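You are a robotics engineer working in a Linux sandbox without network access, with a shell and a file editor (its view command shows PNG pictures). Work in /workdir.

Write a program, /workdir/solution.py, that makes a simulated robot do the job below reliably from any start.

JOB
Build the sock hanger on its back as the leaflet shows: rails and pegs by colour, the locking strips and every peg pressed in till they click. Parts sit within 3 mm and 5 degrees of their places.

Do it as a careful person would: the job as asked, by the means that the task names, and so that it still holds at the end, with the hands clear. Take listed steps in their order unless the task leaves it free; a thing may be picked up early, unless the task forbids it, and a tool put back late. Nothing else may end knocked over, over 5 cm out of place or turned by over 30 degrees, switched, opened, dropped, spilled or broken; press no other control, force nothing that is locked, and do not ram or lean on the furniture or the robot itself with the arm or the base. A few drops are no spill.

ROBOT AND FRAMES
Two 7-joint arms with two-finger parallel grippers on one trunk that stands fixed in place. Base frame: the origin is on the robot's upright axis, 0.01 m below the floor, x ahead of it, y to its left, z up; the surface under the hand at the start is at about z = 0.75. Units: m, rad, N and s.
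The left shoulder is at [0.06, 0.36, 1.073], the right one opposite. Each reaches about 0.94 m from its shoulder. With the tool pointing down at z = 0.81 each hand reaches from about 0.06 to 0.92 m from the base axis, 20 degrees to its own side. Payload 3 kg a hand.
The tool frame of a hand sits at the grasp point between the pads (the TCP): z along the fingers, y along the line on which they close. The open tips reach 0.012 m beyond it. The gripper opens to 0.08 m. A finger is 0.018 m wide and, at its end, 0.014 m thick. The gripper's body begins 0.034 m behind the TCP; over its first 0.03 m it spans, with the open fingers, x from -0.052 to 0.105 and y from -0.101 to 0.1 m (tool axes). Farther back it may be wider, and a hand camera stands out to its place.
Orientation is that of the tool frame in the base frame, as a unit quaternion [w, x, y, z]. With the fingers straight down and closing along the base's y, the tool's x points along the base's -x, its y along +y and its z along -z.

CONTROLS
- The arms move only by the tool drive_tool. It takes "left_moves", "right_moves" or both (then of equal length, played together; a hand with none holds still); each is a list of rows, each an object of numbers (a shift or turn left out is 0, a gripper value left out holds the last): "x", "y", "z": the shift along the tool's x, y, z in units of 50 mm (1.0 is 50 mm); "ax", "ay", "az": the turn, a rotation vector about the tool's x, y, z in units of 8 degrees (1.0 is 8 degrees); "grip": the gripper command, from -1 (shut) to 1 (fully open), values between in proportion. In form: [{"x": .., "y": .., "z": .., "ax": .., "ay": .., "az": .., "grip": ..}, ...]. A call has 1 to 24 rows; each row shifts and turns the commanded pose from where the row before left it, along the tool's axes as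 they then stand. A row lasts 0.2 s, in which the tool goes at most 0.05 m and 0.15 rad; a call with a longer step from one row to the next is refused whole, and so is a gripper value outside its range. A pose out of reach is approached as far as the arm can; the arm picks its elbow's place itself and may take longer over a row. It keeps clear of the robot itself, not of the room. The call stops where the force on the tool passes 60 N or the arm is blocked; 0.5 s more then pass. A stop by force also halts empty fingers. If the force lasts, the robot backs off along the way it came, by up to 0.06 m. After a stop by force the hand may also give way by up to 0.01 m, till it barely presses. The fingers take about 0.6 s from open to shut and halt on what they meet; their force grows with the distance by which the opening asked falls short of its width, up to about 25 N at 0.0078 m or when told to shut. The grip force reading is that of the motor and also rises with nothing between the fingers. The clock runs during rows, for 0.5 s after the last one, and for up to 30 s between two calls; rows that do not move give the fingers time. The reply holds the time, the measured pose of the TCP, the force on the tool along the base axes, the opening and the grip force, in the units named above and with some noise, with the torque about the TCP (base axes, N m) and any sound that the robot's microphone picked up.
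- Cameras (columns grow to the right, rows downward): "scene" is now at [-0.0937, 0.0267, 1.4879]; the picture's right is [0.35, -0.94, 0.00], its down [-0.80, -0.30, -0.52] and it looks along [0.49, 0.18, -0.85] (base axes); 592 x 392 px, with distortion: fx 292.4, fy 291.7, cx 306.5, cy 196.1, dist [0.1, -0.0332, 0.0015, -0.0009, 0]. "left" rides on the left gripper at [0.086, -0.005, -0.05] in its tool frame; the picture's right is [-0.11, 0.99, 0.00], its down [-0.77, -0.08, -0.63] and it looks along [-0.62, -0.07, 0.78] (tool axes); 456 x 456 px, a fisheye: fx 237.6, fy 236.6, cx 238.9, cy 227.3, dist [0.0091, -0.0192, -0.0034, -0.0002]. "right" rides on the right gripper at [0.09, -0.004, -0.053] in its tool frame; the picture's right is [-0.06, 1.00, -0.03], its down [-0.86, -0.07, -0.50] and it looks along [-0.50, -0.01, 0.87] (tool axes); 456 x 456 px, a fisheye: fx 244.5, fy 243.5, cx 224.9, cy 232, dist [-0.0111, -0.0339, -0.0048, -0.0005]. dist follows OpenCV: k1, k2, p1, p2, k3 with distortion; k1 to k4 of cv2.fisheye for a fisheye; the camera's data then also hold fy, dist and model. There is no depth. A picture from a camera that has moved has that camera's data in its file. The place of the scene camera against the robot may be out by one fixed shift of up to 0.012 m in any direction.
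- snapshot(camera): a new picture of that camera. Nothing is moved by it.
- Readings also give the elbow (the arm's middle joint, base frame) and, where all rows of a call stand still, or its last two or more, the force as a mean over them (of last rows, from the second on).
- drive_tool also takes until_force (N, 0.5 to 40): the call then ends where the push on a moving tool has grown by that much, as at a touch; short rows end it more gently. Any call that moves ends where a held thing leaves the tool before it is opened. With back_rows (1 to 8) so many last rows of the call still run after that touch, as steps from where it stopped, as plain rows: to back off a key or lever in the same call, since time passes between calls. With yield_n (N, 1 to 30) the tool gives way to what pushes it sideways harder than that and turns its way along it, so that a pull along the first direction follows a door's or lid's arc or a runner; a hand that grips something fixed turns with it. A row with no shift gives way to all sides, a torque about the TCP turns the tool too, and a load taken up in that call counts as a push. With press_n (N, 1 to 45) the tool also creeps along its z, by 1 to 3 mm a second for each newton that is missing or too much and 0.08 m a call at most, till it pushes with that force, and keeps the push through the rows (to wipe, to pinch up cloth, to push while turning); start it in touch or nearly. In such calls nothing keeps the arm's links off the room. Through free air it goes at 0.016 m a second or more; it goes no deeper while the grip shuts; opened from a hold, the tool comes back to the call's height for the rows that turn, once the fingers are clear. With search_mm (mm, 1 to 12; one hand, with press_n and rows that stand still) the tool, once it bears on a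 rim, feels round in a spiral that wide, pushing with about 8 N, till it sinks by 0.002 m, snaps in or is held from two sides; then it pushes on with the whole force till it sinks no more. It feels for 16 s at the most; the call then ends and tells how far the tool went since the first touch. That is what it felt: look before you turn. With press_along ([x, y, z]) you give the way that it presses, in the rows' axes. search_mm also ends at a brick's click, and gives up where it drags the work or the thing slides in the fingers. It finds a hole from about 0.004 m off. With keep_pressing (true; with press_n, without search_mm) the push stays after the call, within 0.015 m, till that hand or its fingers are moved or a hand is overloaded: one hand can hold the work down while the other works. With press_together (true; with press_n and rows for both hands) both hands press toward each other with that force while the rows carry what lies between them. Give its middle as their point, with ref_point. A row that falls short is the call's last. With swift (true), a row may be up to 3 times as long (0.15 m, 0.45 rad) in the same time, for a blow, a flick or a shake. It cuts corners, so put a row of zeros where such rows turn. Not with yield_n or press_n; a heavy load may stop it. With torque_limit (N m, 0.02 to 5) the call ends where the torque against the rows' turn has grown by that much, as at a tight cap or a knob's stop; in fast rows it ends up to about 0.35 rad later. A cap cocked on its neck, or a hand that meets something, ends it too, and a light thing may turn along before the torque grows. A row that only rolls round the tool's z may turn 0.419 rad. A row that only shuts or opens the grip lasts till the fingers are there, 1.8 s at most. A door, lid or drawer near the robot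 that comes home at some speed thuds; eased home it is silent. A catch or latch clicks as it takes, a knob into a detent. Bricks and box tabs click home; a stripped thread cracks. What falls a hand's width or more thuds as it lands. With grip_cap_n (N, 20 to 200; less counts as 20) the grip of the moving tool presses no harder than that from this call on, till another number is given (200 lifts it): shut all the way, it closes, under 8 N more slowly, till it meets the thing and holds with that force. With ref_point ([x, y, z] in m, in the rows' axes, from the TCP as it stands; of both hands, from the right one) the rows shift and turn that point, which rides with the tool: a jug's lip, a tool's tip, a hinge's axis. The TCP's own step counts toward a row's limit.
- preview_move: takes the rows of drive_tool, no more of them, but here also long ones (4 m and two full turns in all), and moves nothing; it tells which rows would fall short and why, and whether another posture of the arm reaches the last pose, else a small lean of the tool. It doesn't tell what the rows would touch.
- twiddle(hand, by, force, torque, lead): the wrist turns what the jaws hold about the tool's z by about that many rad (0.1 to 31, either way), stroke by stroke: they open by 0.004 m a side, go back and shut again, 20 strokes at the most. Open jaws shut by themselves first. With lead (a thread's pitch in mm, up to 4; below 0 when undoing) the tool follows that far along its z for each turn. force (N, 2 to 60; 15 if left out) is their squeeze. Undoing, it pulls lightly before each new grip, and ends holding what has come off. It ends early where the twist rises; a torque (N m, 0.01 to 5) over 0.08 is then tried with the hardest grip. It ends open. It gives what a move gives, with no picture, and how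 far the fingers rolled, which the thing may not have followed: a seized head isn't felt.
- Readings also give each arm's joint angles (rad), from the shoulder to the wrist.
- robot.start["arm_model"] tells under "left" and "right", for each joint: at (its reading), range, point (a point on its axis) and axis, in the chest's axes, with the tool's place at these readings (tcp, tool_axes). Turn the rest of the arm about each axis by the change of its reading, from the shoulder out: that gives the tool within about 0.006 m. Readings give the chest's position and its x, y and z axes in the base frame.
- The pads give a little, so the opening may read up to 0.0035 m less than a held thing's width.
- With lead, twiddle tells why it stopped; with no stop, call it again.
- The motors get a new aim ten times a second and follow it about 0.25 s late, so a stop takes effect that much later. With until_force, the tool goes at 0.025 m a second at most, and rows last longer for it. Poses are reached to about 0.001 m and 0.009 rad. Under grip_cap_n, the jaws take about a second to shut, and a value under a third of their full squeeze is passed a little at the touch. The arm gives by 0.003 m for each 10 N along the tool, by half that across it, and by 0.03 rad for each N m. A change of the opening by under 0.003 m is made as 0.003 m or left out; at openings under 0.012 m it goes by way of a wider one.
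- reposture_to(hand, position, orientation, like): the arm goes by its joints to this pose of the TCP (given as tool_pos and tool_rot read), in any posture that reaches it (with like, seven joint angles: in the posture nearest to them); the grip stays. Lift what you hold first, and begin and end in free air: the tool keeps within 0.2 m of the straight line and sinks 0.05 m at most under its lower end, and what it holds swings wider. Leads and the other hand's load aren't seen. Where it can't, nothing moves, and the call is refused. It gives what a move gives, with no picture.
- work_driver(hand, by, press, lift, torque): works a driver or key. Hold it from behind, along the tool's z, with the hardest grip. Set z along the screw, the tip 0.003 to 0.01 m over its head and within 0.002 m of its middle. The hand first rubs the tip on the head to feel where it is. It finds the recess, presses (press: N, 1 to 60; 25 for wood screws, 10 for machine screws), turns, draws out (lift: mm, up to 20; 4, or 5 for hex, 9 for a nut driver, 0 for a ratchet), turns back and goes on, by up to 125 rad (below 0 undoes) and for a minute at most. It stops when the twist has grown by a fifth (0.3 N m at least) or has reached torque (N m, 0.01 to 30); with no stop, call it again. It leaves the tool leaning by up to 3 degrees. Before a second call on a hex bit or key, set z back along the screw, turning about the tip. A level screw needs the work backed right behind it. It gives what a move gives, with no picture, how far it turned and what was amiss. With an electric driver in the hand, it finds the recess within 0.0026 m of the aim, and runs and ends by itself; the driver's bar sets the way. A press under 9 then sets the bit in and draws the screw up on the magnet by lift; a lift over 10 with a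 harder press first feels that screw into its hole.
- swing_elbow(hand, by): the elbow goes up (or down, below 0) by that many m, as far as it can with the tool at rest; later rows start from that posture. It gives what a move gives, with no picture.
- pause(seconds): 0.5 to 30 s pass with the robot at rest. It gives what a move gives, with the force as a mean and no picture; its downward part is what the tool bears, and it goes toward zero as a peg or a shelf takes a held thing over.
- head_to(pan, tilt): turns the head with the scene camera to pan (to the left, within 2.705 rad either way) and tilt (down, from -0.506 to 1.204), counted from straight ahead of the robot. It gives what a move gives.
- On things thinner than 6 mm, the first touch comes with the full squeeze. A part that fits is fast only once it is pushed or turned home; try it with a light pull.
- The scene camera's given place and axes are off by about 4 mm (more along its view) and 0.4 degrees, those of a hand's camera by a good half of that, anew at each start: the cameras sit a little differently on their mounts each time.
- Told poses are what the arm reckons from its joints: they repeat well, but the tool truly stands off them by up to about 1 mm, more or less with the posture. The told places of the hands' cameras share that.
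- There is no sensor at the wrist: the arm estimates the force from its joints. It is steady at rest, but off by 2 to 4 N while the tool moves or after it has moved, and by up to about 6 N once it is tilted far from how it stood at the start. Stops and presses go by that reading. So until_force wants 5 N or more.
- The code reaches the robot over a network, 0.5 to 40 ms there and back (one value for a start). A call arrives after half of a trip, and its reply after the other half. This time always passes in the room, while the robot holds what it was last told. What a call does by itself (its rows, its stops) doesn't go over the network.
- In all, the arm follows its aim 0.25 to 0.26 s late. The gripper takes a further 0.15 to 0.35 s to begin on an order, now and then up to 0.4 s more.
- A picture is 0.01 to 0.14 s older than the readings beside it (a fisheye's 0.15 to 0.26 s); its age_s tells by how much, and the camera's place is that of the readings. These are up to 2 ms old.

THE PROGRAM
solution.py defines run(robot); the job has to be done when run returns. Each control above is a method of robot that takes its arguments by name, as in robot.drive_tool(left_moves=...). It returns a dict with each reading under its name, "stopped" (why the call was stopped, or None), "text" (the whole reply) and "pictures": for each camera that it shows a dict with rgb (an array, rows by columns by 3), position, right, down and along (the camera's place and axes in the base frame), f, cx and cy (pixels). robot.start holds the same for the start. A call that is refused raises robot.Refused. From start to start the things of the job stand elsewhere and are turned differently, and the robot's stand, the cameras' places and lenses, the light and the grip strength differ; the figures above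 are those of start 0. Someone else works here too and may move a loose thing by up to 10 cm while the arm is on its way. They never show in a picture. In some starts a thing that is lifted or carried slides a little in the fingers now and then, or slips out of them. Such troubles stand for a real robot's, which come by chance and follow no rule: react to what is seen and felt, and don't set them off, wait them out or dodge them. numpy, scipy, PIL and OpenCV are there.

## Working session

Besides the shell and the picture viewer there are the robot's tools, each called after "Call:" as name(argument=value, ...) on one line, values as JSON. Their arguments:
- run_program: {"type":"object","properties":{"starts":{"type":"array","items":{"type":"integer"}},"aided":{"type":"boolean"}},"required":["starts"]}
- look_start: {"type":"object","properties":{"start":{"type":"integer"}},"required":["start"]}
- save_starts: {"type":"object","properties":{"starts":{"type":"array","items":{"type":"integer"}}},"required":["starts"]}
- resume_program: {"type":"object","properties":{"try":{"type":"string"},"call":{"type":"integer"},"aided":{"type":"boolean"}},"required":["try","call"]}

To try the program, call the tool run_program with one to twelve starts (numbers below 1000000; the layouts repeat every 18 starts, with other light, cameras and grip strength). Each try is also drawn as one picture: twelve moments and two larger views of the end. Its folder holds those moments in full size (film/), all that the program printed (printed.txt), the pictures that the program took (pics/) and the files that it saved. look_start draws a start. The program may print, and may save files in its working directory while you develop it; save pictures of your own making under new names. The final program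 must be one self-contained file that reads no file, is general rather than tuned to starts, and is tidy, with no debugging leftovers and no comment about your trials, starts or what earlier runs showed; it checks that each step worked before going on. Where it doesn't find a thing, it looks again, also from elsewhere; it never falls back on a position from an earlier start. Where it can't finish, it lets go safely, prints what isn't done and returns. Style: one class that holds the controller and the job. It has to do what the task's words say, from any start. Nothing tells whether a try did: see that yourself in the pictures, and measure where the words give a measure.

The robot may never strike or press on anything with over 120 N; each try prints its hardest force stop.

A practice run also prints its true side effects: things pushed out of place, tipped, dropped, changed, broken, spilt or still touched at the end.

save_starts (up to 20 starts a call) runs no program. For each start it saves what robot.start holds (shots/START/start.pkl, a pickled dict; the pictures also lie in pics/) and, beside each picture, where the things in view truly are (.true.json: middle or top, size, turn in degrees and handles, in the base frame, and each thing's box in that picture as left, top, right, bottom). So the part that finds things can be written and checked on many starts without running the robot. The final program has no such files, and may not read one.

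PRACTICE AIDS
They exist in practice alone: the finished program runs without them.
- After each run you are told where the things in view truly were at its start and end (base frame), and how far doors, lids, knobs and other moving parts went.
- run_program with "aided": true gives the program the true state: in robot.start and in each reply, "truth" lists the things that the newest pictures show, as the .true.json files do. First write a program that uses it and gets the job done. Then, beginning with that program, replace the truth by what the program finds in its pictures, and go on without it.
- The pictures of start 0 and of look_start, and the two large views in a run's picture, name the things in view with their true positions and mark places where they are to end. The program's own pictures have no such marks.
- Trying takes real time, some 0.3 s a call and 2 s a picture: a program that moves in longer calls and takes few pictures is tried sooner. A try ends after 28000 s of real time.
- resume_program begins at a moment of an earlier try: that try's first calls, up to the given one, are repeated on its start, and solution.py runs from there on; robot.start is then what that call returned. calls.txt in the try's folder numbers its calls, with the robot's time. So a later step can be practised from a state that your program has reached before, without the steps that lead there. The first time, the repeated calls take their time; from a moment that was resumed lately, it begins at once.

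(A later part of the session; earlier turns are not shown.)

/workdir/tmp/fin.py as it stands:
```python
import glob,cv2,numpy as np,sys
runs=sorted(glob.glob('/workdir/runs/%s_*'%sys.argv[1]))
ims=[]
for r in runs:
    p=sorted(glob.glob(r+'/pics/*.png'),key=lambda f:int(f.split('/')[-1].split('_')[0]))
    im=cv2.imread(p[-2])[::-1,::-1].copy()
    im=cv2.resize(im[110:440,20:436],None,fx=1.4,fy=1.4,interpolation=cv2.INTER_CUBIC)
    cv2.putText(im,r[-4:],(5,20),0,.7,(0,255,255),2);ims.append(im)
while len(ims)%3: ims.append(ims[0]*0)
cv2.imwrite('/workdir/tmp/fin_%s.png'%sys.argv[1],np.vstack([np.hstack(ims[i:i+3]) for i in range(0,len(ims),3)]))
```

View /workdir/tmp/a.png

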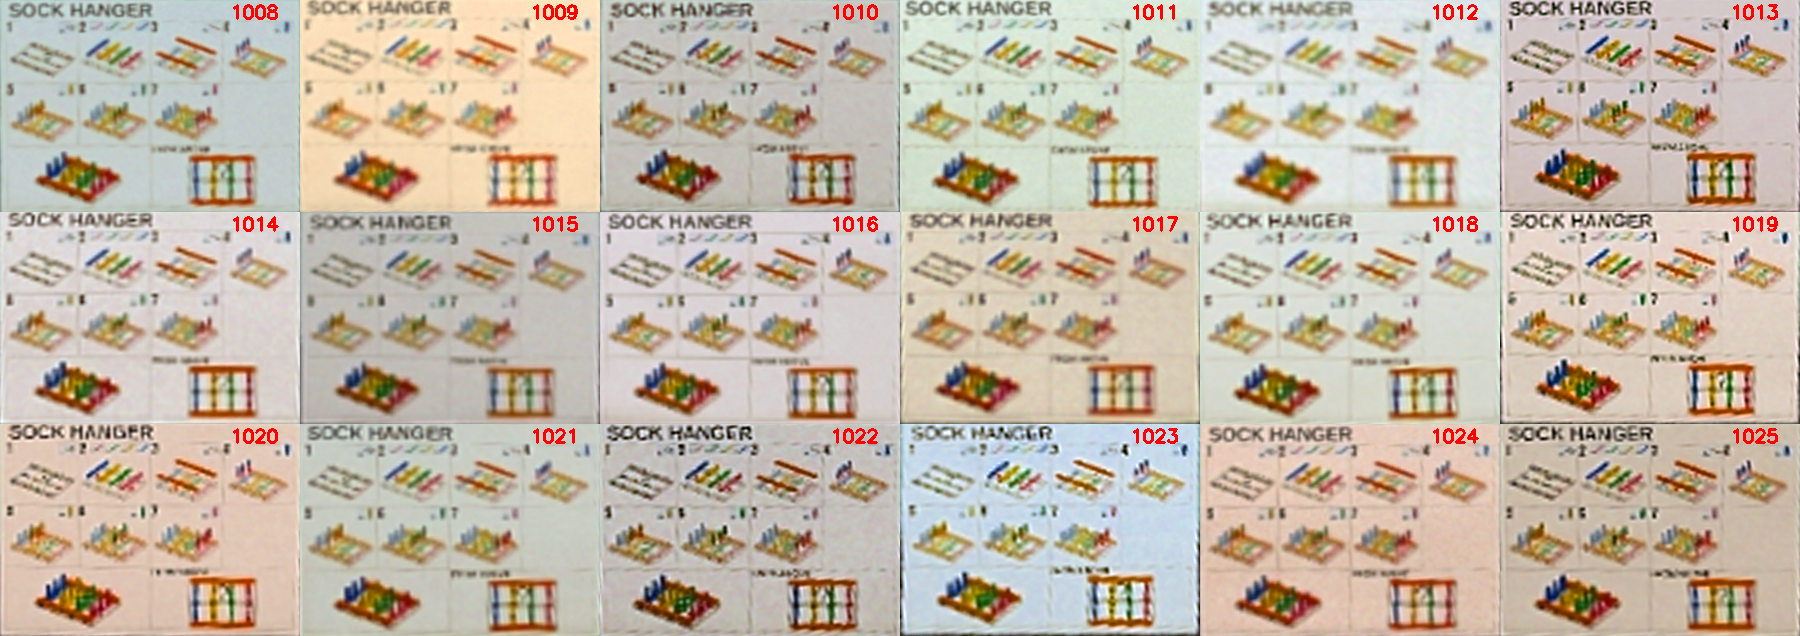

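Call:
run_program(starts=[5003,17420,48911,90217,123458,250013,377779,404040,561234,699998,812345,987654])

```text
start 5003: the program ran to its end; ended at 933 s after 590 calls; force stops 1, the hardest at 63 N; side effects: none; picture: runs/059_start5003/film.png
truly, at the start (base frame, m): hanger frame middle [0.508, -0.003, 0.756], turned -93.0 degrees; blue rail middle [0.368, 0.108, 0.749], turned -10.0 degrees; yellow rail middle [0.512, 0.476, 0.749], turned -138.0 degrees; green rail middle [0.578, 0.204, 0.749], turned -75.0 degrees; pink rail middle [0.659, -0.034, 0.749], turned 5.0 degrees; blue swivel peg middle [0.449, -0.295, 0.785], turned -104.0 degrees; blue swivel peg middle [0.43, -0.249, 0.785], turned -14.0 degrees; blue swivel peg middle [0.481, -0.228, 0.785], turned -113.0 degrees; yellow swivel peg middle [0.5, -0.274, 0.785], turned -47.0 degrees; yellow swivel peg middle [0.55, -0.253, 0.785], turned 2.0 degrees; yellow swivel peg middle [0.469, -0.341, 0.785], turned -153.0 degrees; green swivel peg middle [0.519, -0.32, 0.785], turned 124.0 degrees; green swivel peg middle [0.531, -0.207, 0.785], turned -101.0 degrees; green swivel peg middle [0.57, -0.299, 0.785], turned 43.0 degrees; pink swivel peg middle [0.589, -0.345, 0.785], turned -105.0 degrees; pink swivel peg middle [0.488, -0.387, 0.785], turned -114.0 degrees
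truly, at the end (base frame, m): hanger frame middle [0.504, -0.004, 0.756], turned -93.0 degrees; blue rail middle [0.509, 0.104, 0.757], turned 87.0 degrees; yellow rail middle [0.506, 0.033, 0.757], turned -93.0 degrees; green rail middle [0.502, -0.039, 0.757], turned -93.0 degrees; pink rail middle [0.498, -0.111, 0.757], turned 87.0 degrees; blue swivel peg middle [0.561, 0.102, 0.79], turned 87.0 degrees; blue swivel peg middle [0.509, 0.104, 0.791], turned 87.0 degrees; blue swivel peg middle [0.458, 0.107, 0.79], turned -93.0 degrees; yellow swivel peg middle [0.454, 0.035, 0.79], turned 87.0 degrees; yellow swivel peg middle [0.506, 0.033, 0.791], turned 87.0 degrees; yellow swivel peg middle [0.558, 0.03, 0.79], turned -93.0 degrees; green swivel peg middle [0.451, -0.037, 0.79], turned 88.0 degrees; green swivel peg middle [0.502, -0.039, 0.79], turned -93.0 degrees; green swivel peg middle [0.554, -0.042, 0.79], turned 87.0 degrees; pink swivel peg middle [0.55, -0.113, 0.791], turned -93.0 degrees; pink swivel peg middle [0.498, -0.11, 0.79], turned -93.0 degrees
The sock hanger is built.

start 17420: the program ran to its end; ended at 799 s after 482 calls; force stops 0; side effects: none; picture: runs/059_start17420/film.png
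truly, at the start (base frame, m): hanger frame middle [0.631, 0.245, 0.761], turned -89.0 degrees; blue rail middle [0.669, 0.488, 0.754], turned -83.0 degrees; yellow rail middle [0.655, 0.439, 0.754], turned -88.0 degrees; green rail middle [0.563, 0.692, 0.754], turned -100.0 degrees; pink rail middle [0.48, 0.257, 0.754], turned 10.0 degrees; blue swivel peg middle [0.606, -0.1, 0.791], turned -166.0 degrees; blue swivel peg middle [0.516, -0.173, 0.791], turned -13.0 degrees; blue swivel peg middle [0.639, -0.168, 0.791], turned 119.0 degrees; yellow swivel peg middle [0.676, -0.074, 0.791], turned -25.0 degrees; yellow swivel peg middle [0.573, -0.032, 0.791], turned -153.0 degrees; yellow swivel peg middle [0.625, -0.053, 0.791], turned 173.0 degrees; green swivel peg middle [0.587, -0.147, 0.791], turned 70.0 degrees; green swivel peg middle [0.62, -0.215, 0.791], turned -15.0 degrees; green swivel peg middle [0.535, -0.126, 0.791], turned 101.0 degrees; pink swivel peg middle [0.568, -0.194, 0.791], turned 130.0 degrees; pink swivel peg middle [0.657, -0.121, 0.791], turned -17.0 degrees
truly, at the end (base frame, m): hanger frame middle [0.623, 0.237, 0.761], turned -89.0 degrees; blue rail middle [0.621, 0.346, 0.763], turned -89.0 degrees; yellow rail middle [0.622, 0.273, 0.763], turned -89.0 degrees; green rail middle [0.623, 0.2, 0.763], turned -89.0 degrees; pink rail middle [0.626, 0.127, 0.763], turned 91.0 degrees; blue swivel peg middle [0.568, 0.345, 0.796], turned -89.0 degrees; blue swivel peg middle [0.621, 0.346, 0.797], turned 92.0 degrees; blue swivel peg middle [0.674, 0.347, 0.796], turned 92.0 degrees; yellow swivel peg middle [0.57, 0.272, 0.797], turned 91.0 degrees; yellow swivel peg middle [0.622, 0.273, 0.797], turned -88.0 degrees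; yellow swivel peg middle [0.675, 0.274, 0.797], turned -89.0 degrees; green swivel peg middle [0.571, 0.199, 0.796], turned 92.0 degrees; green swivel peg middle [0.624, 0.2, 0.796], turned 92.0 degrees; green swivel peg middle [0.676, 0.201, 0.796], turned 91.0 degrees; pink swivel peg middle [0.679, 0.129, 0.796], turned 92.0 degrees; pink swivel peg middle [0.626, 0.127, 0.798], turned -89.0 degrees
The sock hanger is built.

start 48911: the program ran to its end; ended at 761 s after 487 calls; force stops 0; side effects: none; picture: runs/059_start48911/film.png
truly, at the start (base frame, m): hanger frame middle [0.538, 0.103, 0.763], turned -98.0 degrees; blue rail middle [0.477, 0.45, 0.756], turned -105.0 degrees; yellow rail middle [0.402, 0.266, 0.756], turned -4.0 degrees; green rail middle [0.747, 0.138, 0.756], turned 2.0 degrees; pink rail middle [0.591, 0.315, 0.756], turned -103.0 degrees; blue swivel peg middle [0.597, -0.19, 0.792], turned -88.0 degrees; blue swivel peg middle [0.647, -0.294, 0.792], turned -150.0 degrees; blue swivel peg middle [0.542, -0.187, 0.792], turned 43.0 degrees; yellow swivel peg middle [0.536, -0.288, 0.792], turned 99.0 degrees; yellow swivel peg middle [0.539, -0.237, 0.792], turned -48.0 degrees; yellow swivel peg middle [0.591, -0.291, 0.792], turned 95.0 degrees; green swivel peg middle [0.594, -0.24, 0.792], turned 11.0 degrees; green swivel peg middle [0.652, -0.193, 0.792], turned 2.0 degrees; green swivel peg middle [0.544, -0.137, 0.792], turned 39.0 degrees; pink swivel peg middle [0.655, -0.143, 0.792], turned -18.0 degrees; pink swivel peg middle [0.6, -0.14, 0.792], turned -5.0 degrees
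truly, at the end (base frame, m): hanger frame middle [0.536, 0.106, 0.763], turned -97.0 degrees; blue rail middle [0.549, 0.215, 0.764], turned -97.0 degrees; yellow rail middle [0.54, 0.142, 0.764], turned 83.0 degrees; green rail middle [0.532, 0.071, 0.764], turned 83.0 degrees; pink rail middle [0.522, -0.001, 0.764], turned -97.0 degrees; blue swivel peg middle [0.497, 0.221, 0.798], turned -97.0 degrees; blue swivel peg middle [0.549, 0.215, 0.799], turned -97.0 degrees; blue swivel peg middle [0.601, 0.208, 0.798], turned 82.0 degrees; yellow swivel peg middle [0.592, 0.136, 0.799], turned 83.0 degrees; yellow swivel peg middle [0.54, 0.142, 0.799], turned -98.0 degrees; yellow swivel peg middle [0.488, 0.148, 0.799], turned 83.0 degrees; green swivel peg middle [0.584, 0.064, 0.798], turned -97.0 degrees; green swivel peg middle [0.532, 0.07, 0.799], turned -98.0 degrees; green swivel peg middle [0.48, 0.077, 0.799], turned 83.0 degrees; pink swivel peg middle [0.47, 0.005, 0.798], turned -97.0 degrees; pink swivel peg middle [0.522, -0.001, 0.798], turned -97.0 degrees
The sock hanger is built.

start 90217: the program ran to its end; ended at 888 s after 565 calls; force stops 0; side effects: none; picture: runs/059_start90217/film.png
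truly, at the start (base frame, m): hanger frame middle [0.561, 0.07, 0.763], turned -83.0 degrees; blue rail middle [0.7, 0.14, 0.756], turned -1.0 degrees; yellow rail middle [0.43, 0.105, 0.756], turned -176.0 degrees; green rail middle [0.667, 0.524, 0.756], turned -46.0 degrees; pink rail middle [0.57, 0.326, 0.756], turned -98.0 degrees; blue swivel peg middle [0.714, -0.176, 0.791], turned 82.0 degrees; blue swivel peg middle [0.6, -0.147, 0.791], turned -168.0 degrees; blue swivel peg middle [0.539, -0.223, 0.791], turned 63.0 degrees; yellow swivel peg middle [0.57, -0.185, 0.791], turned 65.0 degrees; yellow swivel peg middle [0.672, -0.143, 0.791], turned 117.0 degrees; yellow swivel peg middle [0.683, -0.214, 0.791], turned 147.0 degrees; green swivel peg middle [0.642, -0.181, 0.791], turned 86.0 degrees; green swivel peg middle [0.611, -0.219, 0.791], turned 176.0 degrees; green swivel peg middle [0.623, -0.29, 0.791], turned -58.0 degrees; pink swivel peg middle [0.63, -0.11, 0.791], turned -147.0 degrees; pink swivel peg middle [0.653, -0.252, 0.791], turned -165.0 degrees
truly, at the end (base frame, m): hanger frame middle [0.553, 0.065, 0.763], turned -83.0 degrees; blue rail middle [0.54, 0.169, 0.764], turned 97.0 degrees; yellow rail middle [0.549, 0.1, 0.764], turned -83.0 degrees; green rail middle [0.557, 0.031, 0.764], turned -83.0 degrees; pink rail middle [0.566, -0.039, 0.764], turned -83.0 degrees; blue swivel peg middle [0.59, 0.175, 0.797], turned 97.0 degrees; blue swivel peg middle [0.54, 0.169, 0.797], turned -83.0 degrees; blue swivel peg middle [0.49, 0.162, 0.797], turned 96.0 degrees; yellow swivel peg middle [0.499, 0.094, 0.796], turned 96.0 degrees; yellow swivel peg middle [0.549, 0.1, 0.796], turned 96.0 degrees; yellow swivel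 peg middle [0.599, 0.106, 0.796], turned 97.0 degrees; green swivel peg middle [0.507, 0.025, 0.797], turned 97.0 degrees; green swivel peg middle [0.557, 0.031, 0.796], turned 97.0 degrees; green swivel peg middle [0.608, 0.037, 0.796], turned -83.0 degrees; pink swivel peg middle [0.516, -0.046, 0.797], turned 97.0 degrees; pink swivel peg middle [0.566, -0.039, 0.797], turned -83.0 degrees
The sock hanger is built.

start 123458: the program ran to its end; ended at 928 s after 619 calls; force stops 0; side effects: none; picture: runs/059_start123458/film.png
truly, at the start (base frame, m): hanger frame middle [0.631, 0.245, 0.761], turned -89.0 degrees; blue rail middle [0.669, 0.488, 0.754], turned -83.0 degrees; yellow rail middle [0.655, 0.439, 0.754], turned -88.0 degrees; green rail middle [0.563, 0.692, 0.754], turned -100.0 degrees; pink rail middle [0.48, 0.257, 0.754], turned 10.0 degrees; blue swivel peg middle [0.606, -0.1, 0.791], turned -166.0 degrees; blue swivel peg middle [0.516, -0.173, 0.791], turned -13.0 degrees; blue swivel peg middle [0.639, -0.168, 0.791], turned 119.0 degrees; yellow swivel peg middle [0.676, -0.074, 0.791], turned -25.0 degrees; yellow swivel peg middle [0.573, -0.032, 0.791], turned -153.0 degrees; yellow swivel peg middle [0.625, -0.053, 0.791], turned 173.0 degrees; green swivel peg middle [0.587, -0.147, 0.791], turned 70.0 degrees; green swivel peg middle [0.62, -0.215, 0.791], turned -15.0 degrees; green swivel peg middle [0.535, -0.126, 0.791], turned 101.0 degrees; pink swivel peg middle [0.568, -0.194, 0.791], turned 130.0 degrees; pink swivel peg middle [0.657, -0.121, 0.791], turned -17.0 degrees
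truly, at the end (base frame, m): hanger frame middle [0.633, 0.241, 0.761], turned -90.0 degrees; blue rail middle [0.632, 0.35, 0.763], turned -90.0 degrees; yellow rail middle [0.632, 0.277, 0.763], turned -90.0 degrees; green rail middle [0.633, 0.204, 0.763], turned -90.0 degrees; pink rail middle [0.633, 0.131, 0.763], turned 90.0 degrees; blue swivel peg middle [0.579, 0.35, 0.796], turned -91.0 degrees; blue swivel peg middle [0.632, 0.35, 0.797], turned 90.0 degrees; blue swivel peg middle [0.685, 0.351, 0.797], turned -90.0 degrees; yellow swivel peg middle [0.579, 0.277, 0.797], turned 90.0 degrees; yellow swivel peg middle [0.632, 0.277, 0.796], turned -90.0 degrees; yellow swivel peg middle [0.685, 0.277, 0.798], turned -90.0 degrees; green swivel peg middle [0.58, 0.204, 0.796], turned 90.0 degrees; green swivel peg middle [0.633, 0.204, 0.796], turned -90.0 degrees; green swivel peg middle [0.685, 0.204, 0.797], turned 90.0 degrees; pink swivel peg middle [0.685, 0.131, 0.796], turned 91.0 degrees; pink swivel peg middle [0.633, 0.131, 0.796], turned 90.0 degrees
The sock hanger is built.

start 250013: the program ran to its end; ended at 729 s after 463 calls; force stops 0; side effects: none; picture: runs/059_start250013/film.png
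truly, at the start (base frame, m): hanger frame middle [0.578, 0.101, 0.746], turned -76.0 degrees; blue rail middle [0.542, 0.551, 0.739], turned 90.0 degrees; yellow rail middle [0.448, 0.275, 0.739], turned -87.0 degrees; green rail middle [0.593, 0.33, 0.739], turned -96.0 degrees; pink rail middle [0.501, 0.385, 0.739], turned 80.0 degrees; blue swivel peg middle [0.748, -0.209, 0.774], turned -163.0 degrees; blue swivel peg middle [0.753, -0.305, 0.774], turned 125.0 degrees; blue swivel peg middle [0.693, -0.164, 0.774], turned 111.0 degrees; yellow swivel peg middle [0.7, -0.308, 0.774], turned 63.0 degrees; yellow swivel peg middle [0.64, -0.167, 0.774], turned -56.0 degrees; yellow swivel peg middle [0.643, -0.215, 0.774], turned 70.0 degrees; green swivel peg middle [0.75, -0.257, 0.774], turned -126.0 degrees; green swivel peg middle [0.745, -0.161, 0.774], turned 177.0 degrees; green swivel peg middle [0.695, -0.212, 0.774], turned 26.0 degrees; pink swivel peg middle [0.698, -0.26, 0.774], turned 21.0 degrees; pink swivel peg middle [0.645, -0.263, 0.774], turned 56.0 degrees
truly, at the end (base frame, m): hanger frame middle [0.572, 0.101, 0.746], turned -76.0 degrees; blue rail middle [0.547, 0.202, 0.747], turned 104.0 degrees; yellow rail middle [0.563, 0.135, 0.747], turned -76.0 degrees; green rail middle [0.58, 0.068, 0.747], turned -76.0 degrees; pink rail middle [0.596, 0.001, 0.747], turned 104.0 degrees; blue swivel peg middle [0.595, 0.214, 0.779], turned -76.0 degrees; blue swivel peg middle [0.547, 0.202, 0.779], turned 104.0 degrees; blue swivel peg middle [0.498, 0.19, 0.78], turned 103.0 degrees; yellow swivel peg middle [0.514, 0.123, 0.779], turned 103.0 degrees; yellow swivel peg middle [0.563, 0.135, 0.78], turned -77.0 degrees; yellow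 swivel peg middle [0.612, 0.147, 0.779], turned 103.0 degrees; green swivel peg middle [0.532, 0.056, 0.78], turned -77.0 degrees; green swivel peg middle [0.58, 0.068, 0.779], turned 104.0 degrees; green swivel peg middle [0.629, 0.08, 0.779], turned 105.0 degrees; pink swivel peg middle [0.645, 0.013, 0.779], turned 104.0 degrees; pink swivel peg middle [0.596, 0.001, 0.78], turned 104.0 degrees
The sock hanger is built.

start 377779: the program ran to its end; ended at 943 s after 570 calls; force stops 0; side effects: none; picture: runs/059_start377779/film.png
truly, at the start (base frame, m): hanger frame middle [0.566, 0.119, 0.743], turned -84.0 degrees; blue rail middle [0.658, 0.395, 0.737], turned 89.0 degrees; yellow rail middle [0.499, 0.303, 0.737], turned 117.0 degrees; green rail middle [0.402, 0.101, 0.737], turned 2.0 degrees; pink rail middle [0.718, 0.153, 0.737], turned 164.0 degrees; blue swivel peg middle [0.652, -0.112, 0.771], turned 102.0 degrees; blue swivel peg middle [0.644, -0.158, 0.771], turned -97.0 degrees; blue swivel peg middle [0.584, -0.195, 0.771], turned 129.0 degrees; yellow swivel peg middle [0.694, -0.168, 0.771], turned 25.0 degrees; yellow swivel peg middle [0.661, -0.066, 0.771], turned -92.0 degrees; yellow swivel peg middle [0.611, -0.056, 0.771], turned 101.0 degrees; green swivel peg middle [0.686, -0.214, 0.771], turned -55.0 degrees; green swivel peg middle [0.593, -0.148, 0.771], turned 54.0 degrees; green swivel peg middle [0.635, -0.204, 0.771], turned -13.0 degrees; pink swivel peg middle [0.712, -0.076, 0.771], turned -3.0 degrees; pink swivel peg middle [0.602, -0.102, 0.771], turned 30.0 degrees
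truly, at the end (base frame, m): hanger frame middle [0.562, 0.116, 0.743], turned -85.0 degrees; blue rail middle [0.552, 0.217, 0.745], turned 95.0 degrees; yellow rail middle [0.558, 0.149, 0.745], turned 95.0 degrees; green rail middle [0.564, 0.082, 0.745], turned 95.0 degrees; pink rail middle [0.571, 0.014, 0.745], turned -85.0 degrees; blue swivel peg middle [0.601, 0.221, 0.776], turned 96.0 degrees; blue swivel peg middle [0.552, 0.217, 0.776], turned -85.0 degrees; blue swivel peg middle [0.503, 0.212, 0.776], turned 95.0 degrees; yellow swivel peg middle [0.607, 0.154, 0.776], turned 95.0 degrees; yellow swivel peg middle [0.559, 0.149, 0.776], turned -85.0 degrees; yellow swivel peg middle [0.51, 0.145, 0.776], turned 96.0 degrees; green swivel peg middle [0.613, 0.087, 0.776], turned -85.0 degrees; green swivel peg middle [0.564, 0.082, 0.776], turned 96.0 degrees; green swivel peg middle [0.516, 0.078, 0.776], turned -86.0 degrees; pink swivel peg middle [0.522, 0.01, 0.776], turned -86.0 degrees; pink swivel peg middle [0.571, 0.014, 0.776], turned 96.0 degrees
The sock hanger is built.

start 404040: the program ran to its end; ended at 789 s after 491 calls; force stops 0; side effects: none; picture: runs/059_start404040/film.png
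truly, at the start (base frame, m): hanger frame middle [0.658, 0.047, 0.757], turned -71.0 degrees; blue rail middle [0.655, 0.238, 0.75], turned -75.0 degrees; yellow rail middle [0.68, 0.299, 0.75], turned 96.0 degrees; green rail middle [0.711, 0.43, 0.75], turned 79.0 degrees; pink rail middle [0.817, 0.111, 0.75], turned 32.0 degrees; blue swivel peg middle [0.642, -0.332, 0.788], turned 132.0 degrees; blue swivel peg middle [0.7, -0.34, 0.788], turned 172.0 degrees; blue swivel peg middle [0.78, -0.191, 0.788], turned 143.0 degrees; yellow swivel peg middle [0.715, -0.235, 0.788], turned 96.0 degrees; yellow swivel peg middle [0.657, -0.227, 0.788], turned -114.0 degrees; yellow swivel peg middle [0.765, -0.296, 0.788], turned 74.0 degrees; green swivel peg middle [0.649, -0.28, 0.788], turned -84.0 degrees; green swivel peg middle [0.773, -0.244, 0.788], turned -103.0 degrees; green swivel peg middle [0.665, -0.175, 0.788], turned -15.0 degrees; pink swivel peg middle [0.707, -0.288, 0.788], turned 41.0 degrees; pink swivel peg middle [0.722, -0.183, 0.788], turned -71.0 degrees
truly, at the end (base frame, m): hanger frame middle [0.659, 0.045, 0.757], turned -71.0 degrees; blue rail middle [0.621, 0.153, 0.759], turned -71.0 degrees; yellow rail middle [0.646, 0.081, 0.759], turned 109.0 degrees; green rail middle [0.671, 0.008, 0.759], turned 109.0 degrees; pink rail middle [0.696, -0.064, 0.759], turned 109.0 degrees; blue swivel peg middle [0.569, 0.135, 0.795], turned 109.0 degrees; blue swivel peg middle [0.621, 0.154, 0.794], turned 109.0 degrees; blue swivel peg middle [0.673, 0.172, 0.795], turned -71.0 degrees; yellow swivel peg middle [0.698, 0.099, 0.794], turned 109.0 degrees; yellow swivel peg middle [0.646, 0.081, 0.794], turned -71.0 degrees;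 yellow swivel peg middle [0.594, 0.062, 0.794], turned 110.0 degrees; green swivel peg middle [0.723, 0.027, 0.794], turned -70.0 degrees; green swivel peg middle [0.671, 0.008, 0.794], turned -70.0 degrees; green swivel peg middle [0.619, -0.01, 0.794], turned -71.0 degrees; pink swivel peg middle [0.748, -0.046, 0.794], turned 109.0 degrees; pink swivel peg middle [0.696, -0.064, 0.794], turned -71.0 degrees
The sock hanger is built.

start 561234: the program ran to its end; ended at 742 s after 474 calls; force stops 0; side effects: none; picture: runs/059_start561234/film.png
truly, at the start (base frame, m): hanger frame middle [0.658, 0.047, 0.757], turned -71.0 degrees; blue rail middle [0.655, 0.238, 0.75], turned -75.0 degrees; yellow rail middle [0.68, 0.299, 0.75], turned 96.0 degrees; green rail middle [0.711, 0.43, 0.75], turned 79.0 degrees; pink rail middle [0.817, 0.111, 0.75], turned 32.0 degrees; blue swivel peg middle [0.642, -0.332, 0.788], turned 132.0 degrees; blue swivel peg middle [0.7, -0.34, 0.788], turned 172.0 degrees; blue swivel peg middle [0.78, -0.191, 0.788], turned 143.0 degrees; yellow swivel peg middle [0.715, -0.235, 0.788], turned 96.0 degrees; yellow swivel peg middle [0.657, -0.227, 0.788], turned -114.0 degrees; yellow swivel peg middle [0.765, -0.296, 0.788], turned 74.0 degrees; green swivel peg middle [0.649, -0.28, 0.788], turned -84.0 degrees; green swivel peg middle [0.773, -0.244, 0.788], turned -103.0 degrees; green swivel peg middle [0.665, -0.175, 0.788], turned -15.0 degrees; pink swivel peg middle [0.707, -0.288, 0.788], turned 41.0 degrees; pink swivel peg middle [0.722, -0.183, 0.788], turned -71.0 degrees
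truly, at the end (base frame, m): hanger frame middle [0.656, 0.044, 0.757], turned -70.0 degrees; blue rail middle [0.617, 0.153, 0.759], turned -70.0 degrees; yellow rail middle [0.643, 0.08, 0.759], turned 110.0 degrees; green rail middle [0.67, 0.008, 0.759], turned 110.0 degrees; pink rail middle [0.695, -0.064, 0.759], turned 110.0 degrees; blue swivel peg middle [0.565, 0.134, 0.795], turned 109.0 degrees; blue swivel peg middle [0.617, 0.153, 0.795], turned 109.0 degrees; blue swivel peg middle [0.669, 0.171, 0.795], turned -70.0 degrees; yellow swivel peg middle [0.695, 0.098, 0.794], turned 109.0 degrees; yellow swivel peg middle [0.643, 0.08, 0.794], turned -71.0 degrees; yellow swivel peg middle [0.591, 0.061, 0.794], turned 109.0 degrees; green swivel peg middle [0.722, 0.026, 0.794], turned -71.0 degrees; green swivel peg middle [0.67, 0.008, 0.795], turned -70.0 degrees; green swivel peg middle [0.618, -0.011, 0.794], turned -70.0 degrees; pink swivel peg middle [0.747, -0.045, 0.795], turned 109.0 degrees; pink swivel peg middle [0.695, -0.064, 0.794], turned -70.0 degrees
The sock hanger is built.

start 699998: the program ran to its end; ended at 773 s after 497 calls; force stops 0; side effects: none; picture: runs/059_start699998/film.png
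truly, at the start (base frame, m): hanger frame middle [0.631, 0.245, 0.761], turned -89.0 degrees; blue rail middle [0.669, 0.488, 0.754], turned -83.0 degrees; yellow rail middle [0.655, 0.44, 0.754], turned -88.0 degrees; green rail middle [0.563, 0.692, 0.754], turned -100.0 degrees; pink rail middle [0.48, 0.257, 0.754], turned 10.0 degrees; blue swivel peg middle [0.606, -0.1, 0.791], turned -166.0 degrees; blue swivel peg middle [0.516, -0.173, 0.791], turned -13.0 degrees; blue swivel peg middle [0.639, -0.168, 0.791], turned 119.0 degrees; yellow swivel peg middle [0.676, -0.073, 0.791], turned -25.0 degrees; yellow swivel peg middle [0.573, -0.032, 0.791], turned -153.0 degrees; yellow swivel peg middle [0.625, -0.053, 0.791], turned 173.0 degrees; green swivel peg middle [0.587, -0.147, 0.791], turned 70.0 degrees; green swivel peg middle [0.62, -0.215, 0.791], turned -15.0 degrees; green swivel peg middle [0.535, -0.126, 0.791], turned 101.0 degrees; pink swivel peg middle [0.568, -0.194, 0.791], turned 130.0 degrees; pink swivel peg middle [0.657, -0.121, 0.791], turned -17.0 degrees
truly, at the end (base frame, m): hanger frame middle [0.63, 0.238, 0.761], turned -91.0 degrees; blue rail middle [0.632, 0.347, 0.763], turned -91.0 degrees; yellow rail middle [0.631, 0.275, 0.763], turned -91.0 degrees; green rail middle [0.629, 0.202, 0.763], turned -91.0 degrees; pink rail middle [0.628, 0.128, 0.763], turned 89.0 degrees; blue swivel peg middle [0.579, 0.348, 0.796], turned -91.0 degrees; blue swivel peg middle [0.632, 0.347, 0.796], turned 89.0 degrees; blue swivel peg middle [0.685, 0.347, 0.797], turned 90.0 degrees; yellow swivel peg middle [0.578, 0.275, 0.796], turned 89.0 degrees; yellow swivel peg middle [0.631, 0.275, 0.796], turned -91.0 degrees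; yellow swivel peg middle [0.684, 0.274, 0.796], turned -90.0 degrees; green swivel peg middle [0.577, 0.202, 0.797], turned 89.0 degrees; green swivel peg middle [0.629, 0.202, 0.797], turned -91.0 degrees; green swivel peg middle [0.682, 0.201, 0.797], turned 89.0 degrees; pink swivel peg middle [0.681, 0.127, 0.797], turned 89.0 degrees; pink swivel peg middle [0.628, 0.128, 0.797], turned 90.0 degrees
The sock hanger is built.

start 812345: the program ran to its end; ended at 804 s after 526 calls; force stops 0; side effects: none; picture: runs/059_start812345/film.png
truly, at the start (base frame, m): hanger frame middle [0.538, 0.103, 0.763], turned -98.0 degrees; blue rail middle [0.477, 0.45, 0.756], turned -105.0 degrees; yellow rail middle [0.402, 0.266, 0.756], turned -4.0 degrees; green rail middle [0.747, 0.138, 0.756], turned 2.0 degrees; pink rail middle [0.591, 0.315, 0.756], turned -103.0 degrees; blue swivel peg middle [0.597, -0.19, 0.792], turned -88.0 degrees; blue swivel peg middle [0.647, -0.294, 0.792], turned -150.0 degrees; blue swivel peg middle [0.542, -0.187, 0.792], turned 43.0 degrees; yellow swivel peg middle [0.536, -0.288, 0.792], turned 99.0 degrees; yellow swivel peg middle [0.539, -0.237, 0.792], turned -48.0 degrees; yellow swivel peg middle [0.591, -0.291, 0.792], turned 95.0 degrees; green swivel peg middle [0.594, -0.24, 0.792], turned 11.0 degrees; green swivel peg middle [0.652, -0.193, 0.792], turned 2.0 degrees; green swivel peg middle [0.544, -0.137, 0.792], turned 39.0 degrees; pink swivel peg middle [0.655, -0.143, 0.792], turned -18.0 degrees; pink swivel peg middle [0.6, -0.14, 0.792], turned -5.0 degrees
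truly, at the end (base frame, m): hanger frame middle [0.529, 0.108, 0.763], turned -97.0 degrees; blue rail middle [0.543, 0.216, 0.764], turned -97.0 degrees; yellow rail middle [0.534, 0.144, 0.764], turned 83.0 degrees; green rail middle [0.525, 0.073, 0.764], turned 83.0 degrees; pink rail middle [0.516, 0.001, 0.764], turned -97.0 degrees; blue swivel peg middle [0.491, 0.223, 0.799], turned -97.0 degrees; blue swivel peg middle [0.543, 0.216, 0.798], turned -97.0 degrees; blue swivel peg middle [0.595, 0.21, 0.798], turned 83.0 degrees; yellow swivel peg middle [0.586, 0.138, 0.798], turned -97.0 degrees; yellow swivel peg middle [0.534, 0.144, 0.799], turned -98.0 degrees; yellow swivel peg middle [0.482, 0.151, 0.798], turned 82.0 degrees; green swivel peg middle [0.577, 0.066, 0.798], turned -97.0 degrees; green swivel peg middle [0.525, 0.073, 0.798], turned -96.0 degrees; green swivel peg middle [0.473, 0.079, 0.798], turned 83.0 degrees; pink swivel peg middle [0.464, 0.007, 0.798], turned -97.0 degrees; pink swivel peg middle [0.516, 0.001, 0.799], turned -97.0 degrees
The sock hanger is built.

start 987654: the program ran to its end; ended at 883 s after 557 calls; force stops 0; side effects: none; picture: runs/059_start987654/film.png
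truly, at the start (base frame, m): hanger frame middle [0.658, 0.047, 0.757], turned -71.0 degrees; blue rail middle [0.655, 0.238, 0.75], turned -75.0 degrees; yellow rail middle [0.68, 0.299, 0.75], turned 96.0 degrees; green rail middle [0.711, 0.43, 0.75], turned 79.0 degrees; pink rail middle [0.817, 0.111, 0.75], turned 32.0 degrees; blue swivel peg middle [0.642, -0.332, 0.788], turned 132.0 degrees; blue swivel peg middle [0.7, -0.34, 0.788], turned 172.0 degrees; blue swivel peg middle [0.78, -0.191, 0.788], turned 143.0 degrees; yellow swivel peg middle [0.715, -0.235, 0.788], turned 96.0 degrees; yellow swivel peg middle [0.657, -0.227, 0.788], turned -114.0 degrees; yellow swivel peg middle [0.765, -0.296, 0.788], turned 74.0 degrees; green swivel peg middle [0.649, -0.279, 0.788], turned -84.0 degrees; green swivel peg middle [0.773, -0.244, 0.788], turned -103.0 degrees; green swivel peg middle [0.665, -0.174, 0.788], turned -15.0 degrees; pink swivel peg middle [0.707, -0.288, 0.788], turned 41.0 degrees; pink swivel peg middle [0.723, -0.183, 0.788], turned -71.0 degrees
truly, at the end (base frame, m): hanger frame middle [0.654, 0.041, 0.757], turned -70.0 degrees; blue rail middle [0.615, 0.149, 0.759], turned -70.0 degrees; yellow rail middle [0.641, 0.076, 0.759], turned 110.0 degrees; green rail middle [0.666, 0.005, 0.759], turned 110.0 degrees; pink rail middle [0.691, -0.068, 0.759], turned 110.0 degrees; blue swivel peg middle [0.563, 0.13, 0.794], turned 109.0 degrees; blue swivel peg middle [0.615, 0.149, 0.794], turned 109.0 degrees; blue swivel peg middle [0.667, 0.167, 0.794], turned -71.0 degrees; yellow swivel peg middle [0.693, 0.095, 0.794], turned 109.0 degrees; yellow swivel peg middle [0.641, 0.076, 0.794], turned -71.0 degrees;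 yellow swivel peg middle [0.589, 0.058, 0.794], turned 109.0 degrees; green swivel peg middle [0.718, 0.023, 0.794], turned -71.0 degrees; green swivel peg middle [0.666, 0.005, 0.794], turned -71.0 degrees; green swivel peg middle [0.614, -0.013, 0.794], turned -71.0 degrees; pink swivel peg middle [0.744, -0.049, 0.794], turned 109.0 degrees; pink swivel peg middle [0.692, -0.068, 0.794], turned -71.0 degrees
The sock hanger is built.
```

```bash
cd /workdir && cmp solution.py runs/059_start987654/solution.py && echo same; python3 tmp/fin.py 059; for d in runs/059_*; do echo $d scene: $(ls $d/pics | grep "scene.png" | tr '\n' ' '); done
cat > tmp/fin5.py <<'EOF'
import glob,cv2,numpy as np
rows=[]
for r in sorted(glob.glob('/workdir/runs/059_*')):
    p=sorted(glob.glob(r+'/pics/*.png'),key=lambda f:int(f.split('/')[-1].split('_')[0]))
    num=[int(f.split('/')[-1].split('_')[0]) for f in p]
    for i,f in enumerate(p):
        if 'scene' in f and num[i]>50:
            ims=[]
            for k in (i-5,i-4,i-2):
                im=cv2.resize(cv2.imread(p[k])[::-1,::-1].copy(),(280,280),interpolation=cv2.INTER_AREA)
                cv2.putText(im,r.split('start')[1]+' %d'%num[k],(5,20),0,.6,(0,255,255),2);ims.append(im)
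            rows.append(np.hstack(ims))
if len(rows)%2: rows.append(rows[0]*0)
cv2.imwrite('/workdir/tmp/a.png',np.vstack([np.hstack(rows[i:i+2]) for i in range(0,len(rows),2)]))
EOF
python3 tmp/fin5.py
```

```text
same
runs/059_start123458 scene: 000_scene.png 007_scene.png 008_scene.png 039_scene.png
runs/059_start17420 scene: 000_scene.png 007_scene.png 008_scene.png 040_scene.png 501_scene.png
runs/059_start250013 scene: 000_scene.png 007_scene.png 008_scene.png 039_scene.png
runs/059_start377779 scene: 000_scene.png 007_scene.png 008_scene.png 041_scene.png 104_scene.png
runs/059_start404040 scene: 000_scene.png 007_scene.png 008_scene.png 039_scene.png 174_scene.png
runs/059_start48911 scene: 000_scene.png 007_scene.png 008_scene.png 040_scene.png
runs/059_start5003 scene: 000_scene.png 007_scene.png 008_scene.png 040_scene.png 120_scene.png 128_scene.png
runs/059_start561234 scene: 000_scene.png 007_scene.png 008_scene.png 039_scene.png
runs/059_start699998 scene: 000_scene.png 007_scene.png 008_scene.png 044_scene.png
runs/059_start812345 scene: 000_scene.png 007_scene.png 008_scene.png 040_scene.png
runs/059_start90217 scene: 000_scene.png 007_scene.png 008_scene.png 039_scene.png 137_scene.png 145_scene.png
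runs/059_start987654 scene: 000_scene.png 007_scene.png 008_scene.png 039_scene.png 139_scene.png 147_scene.png
```

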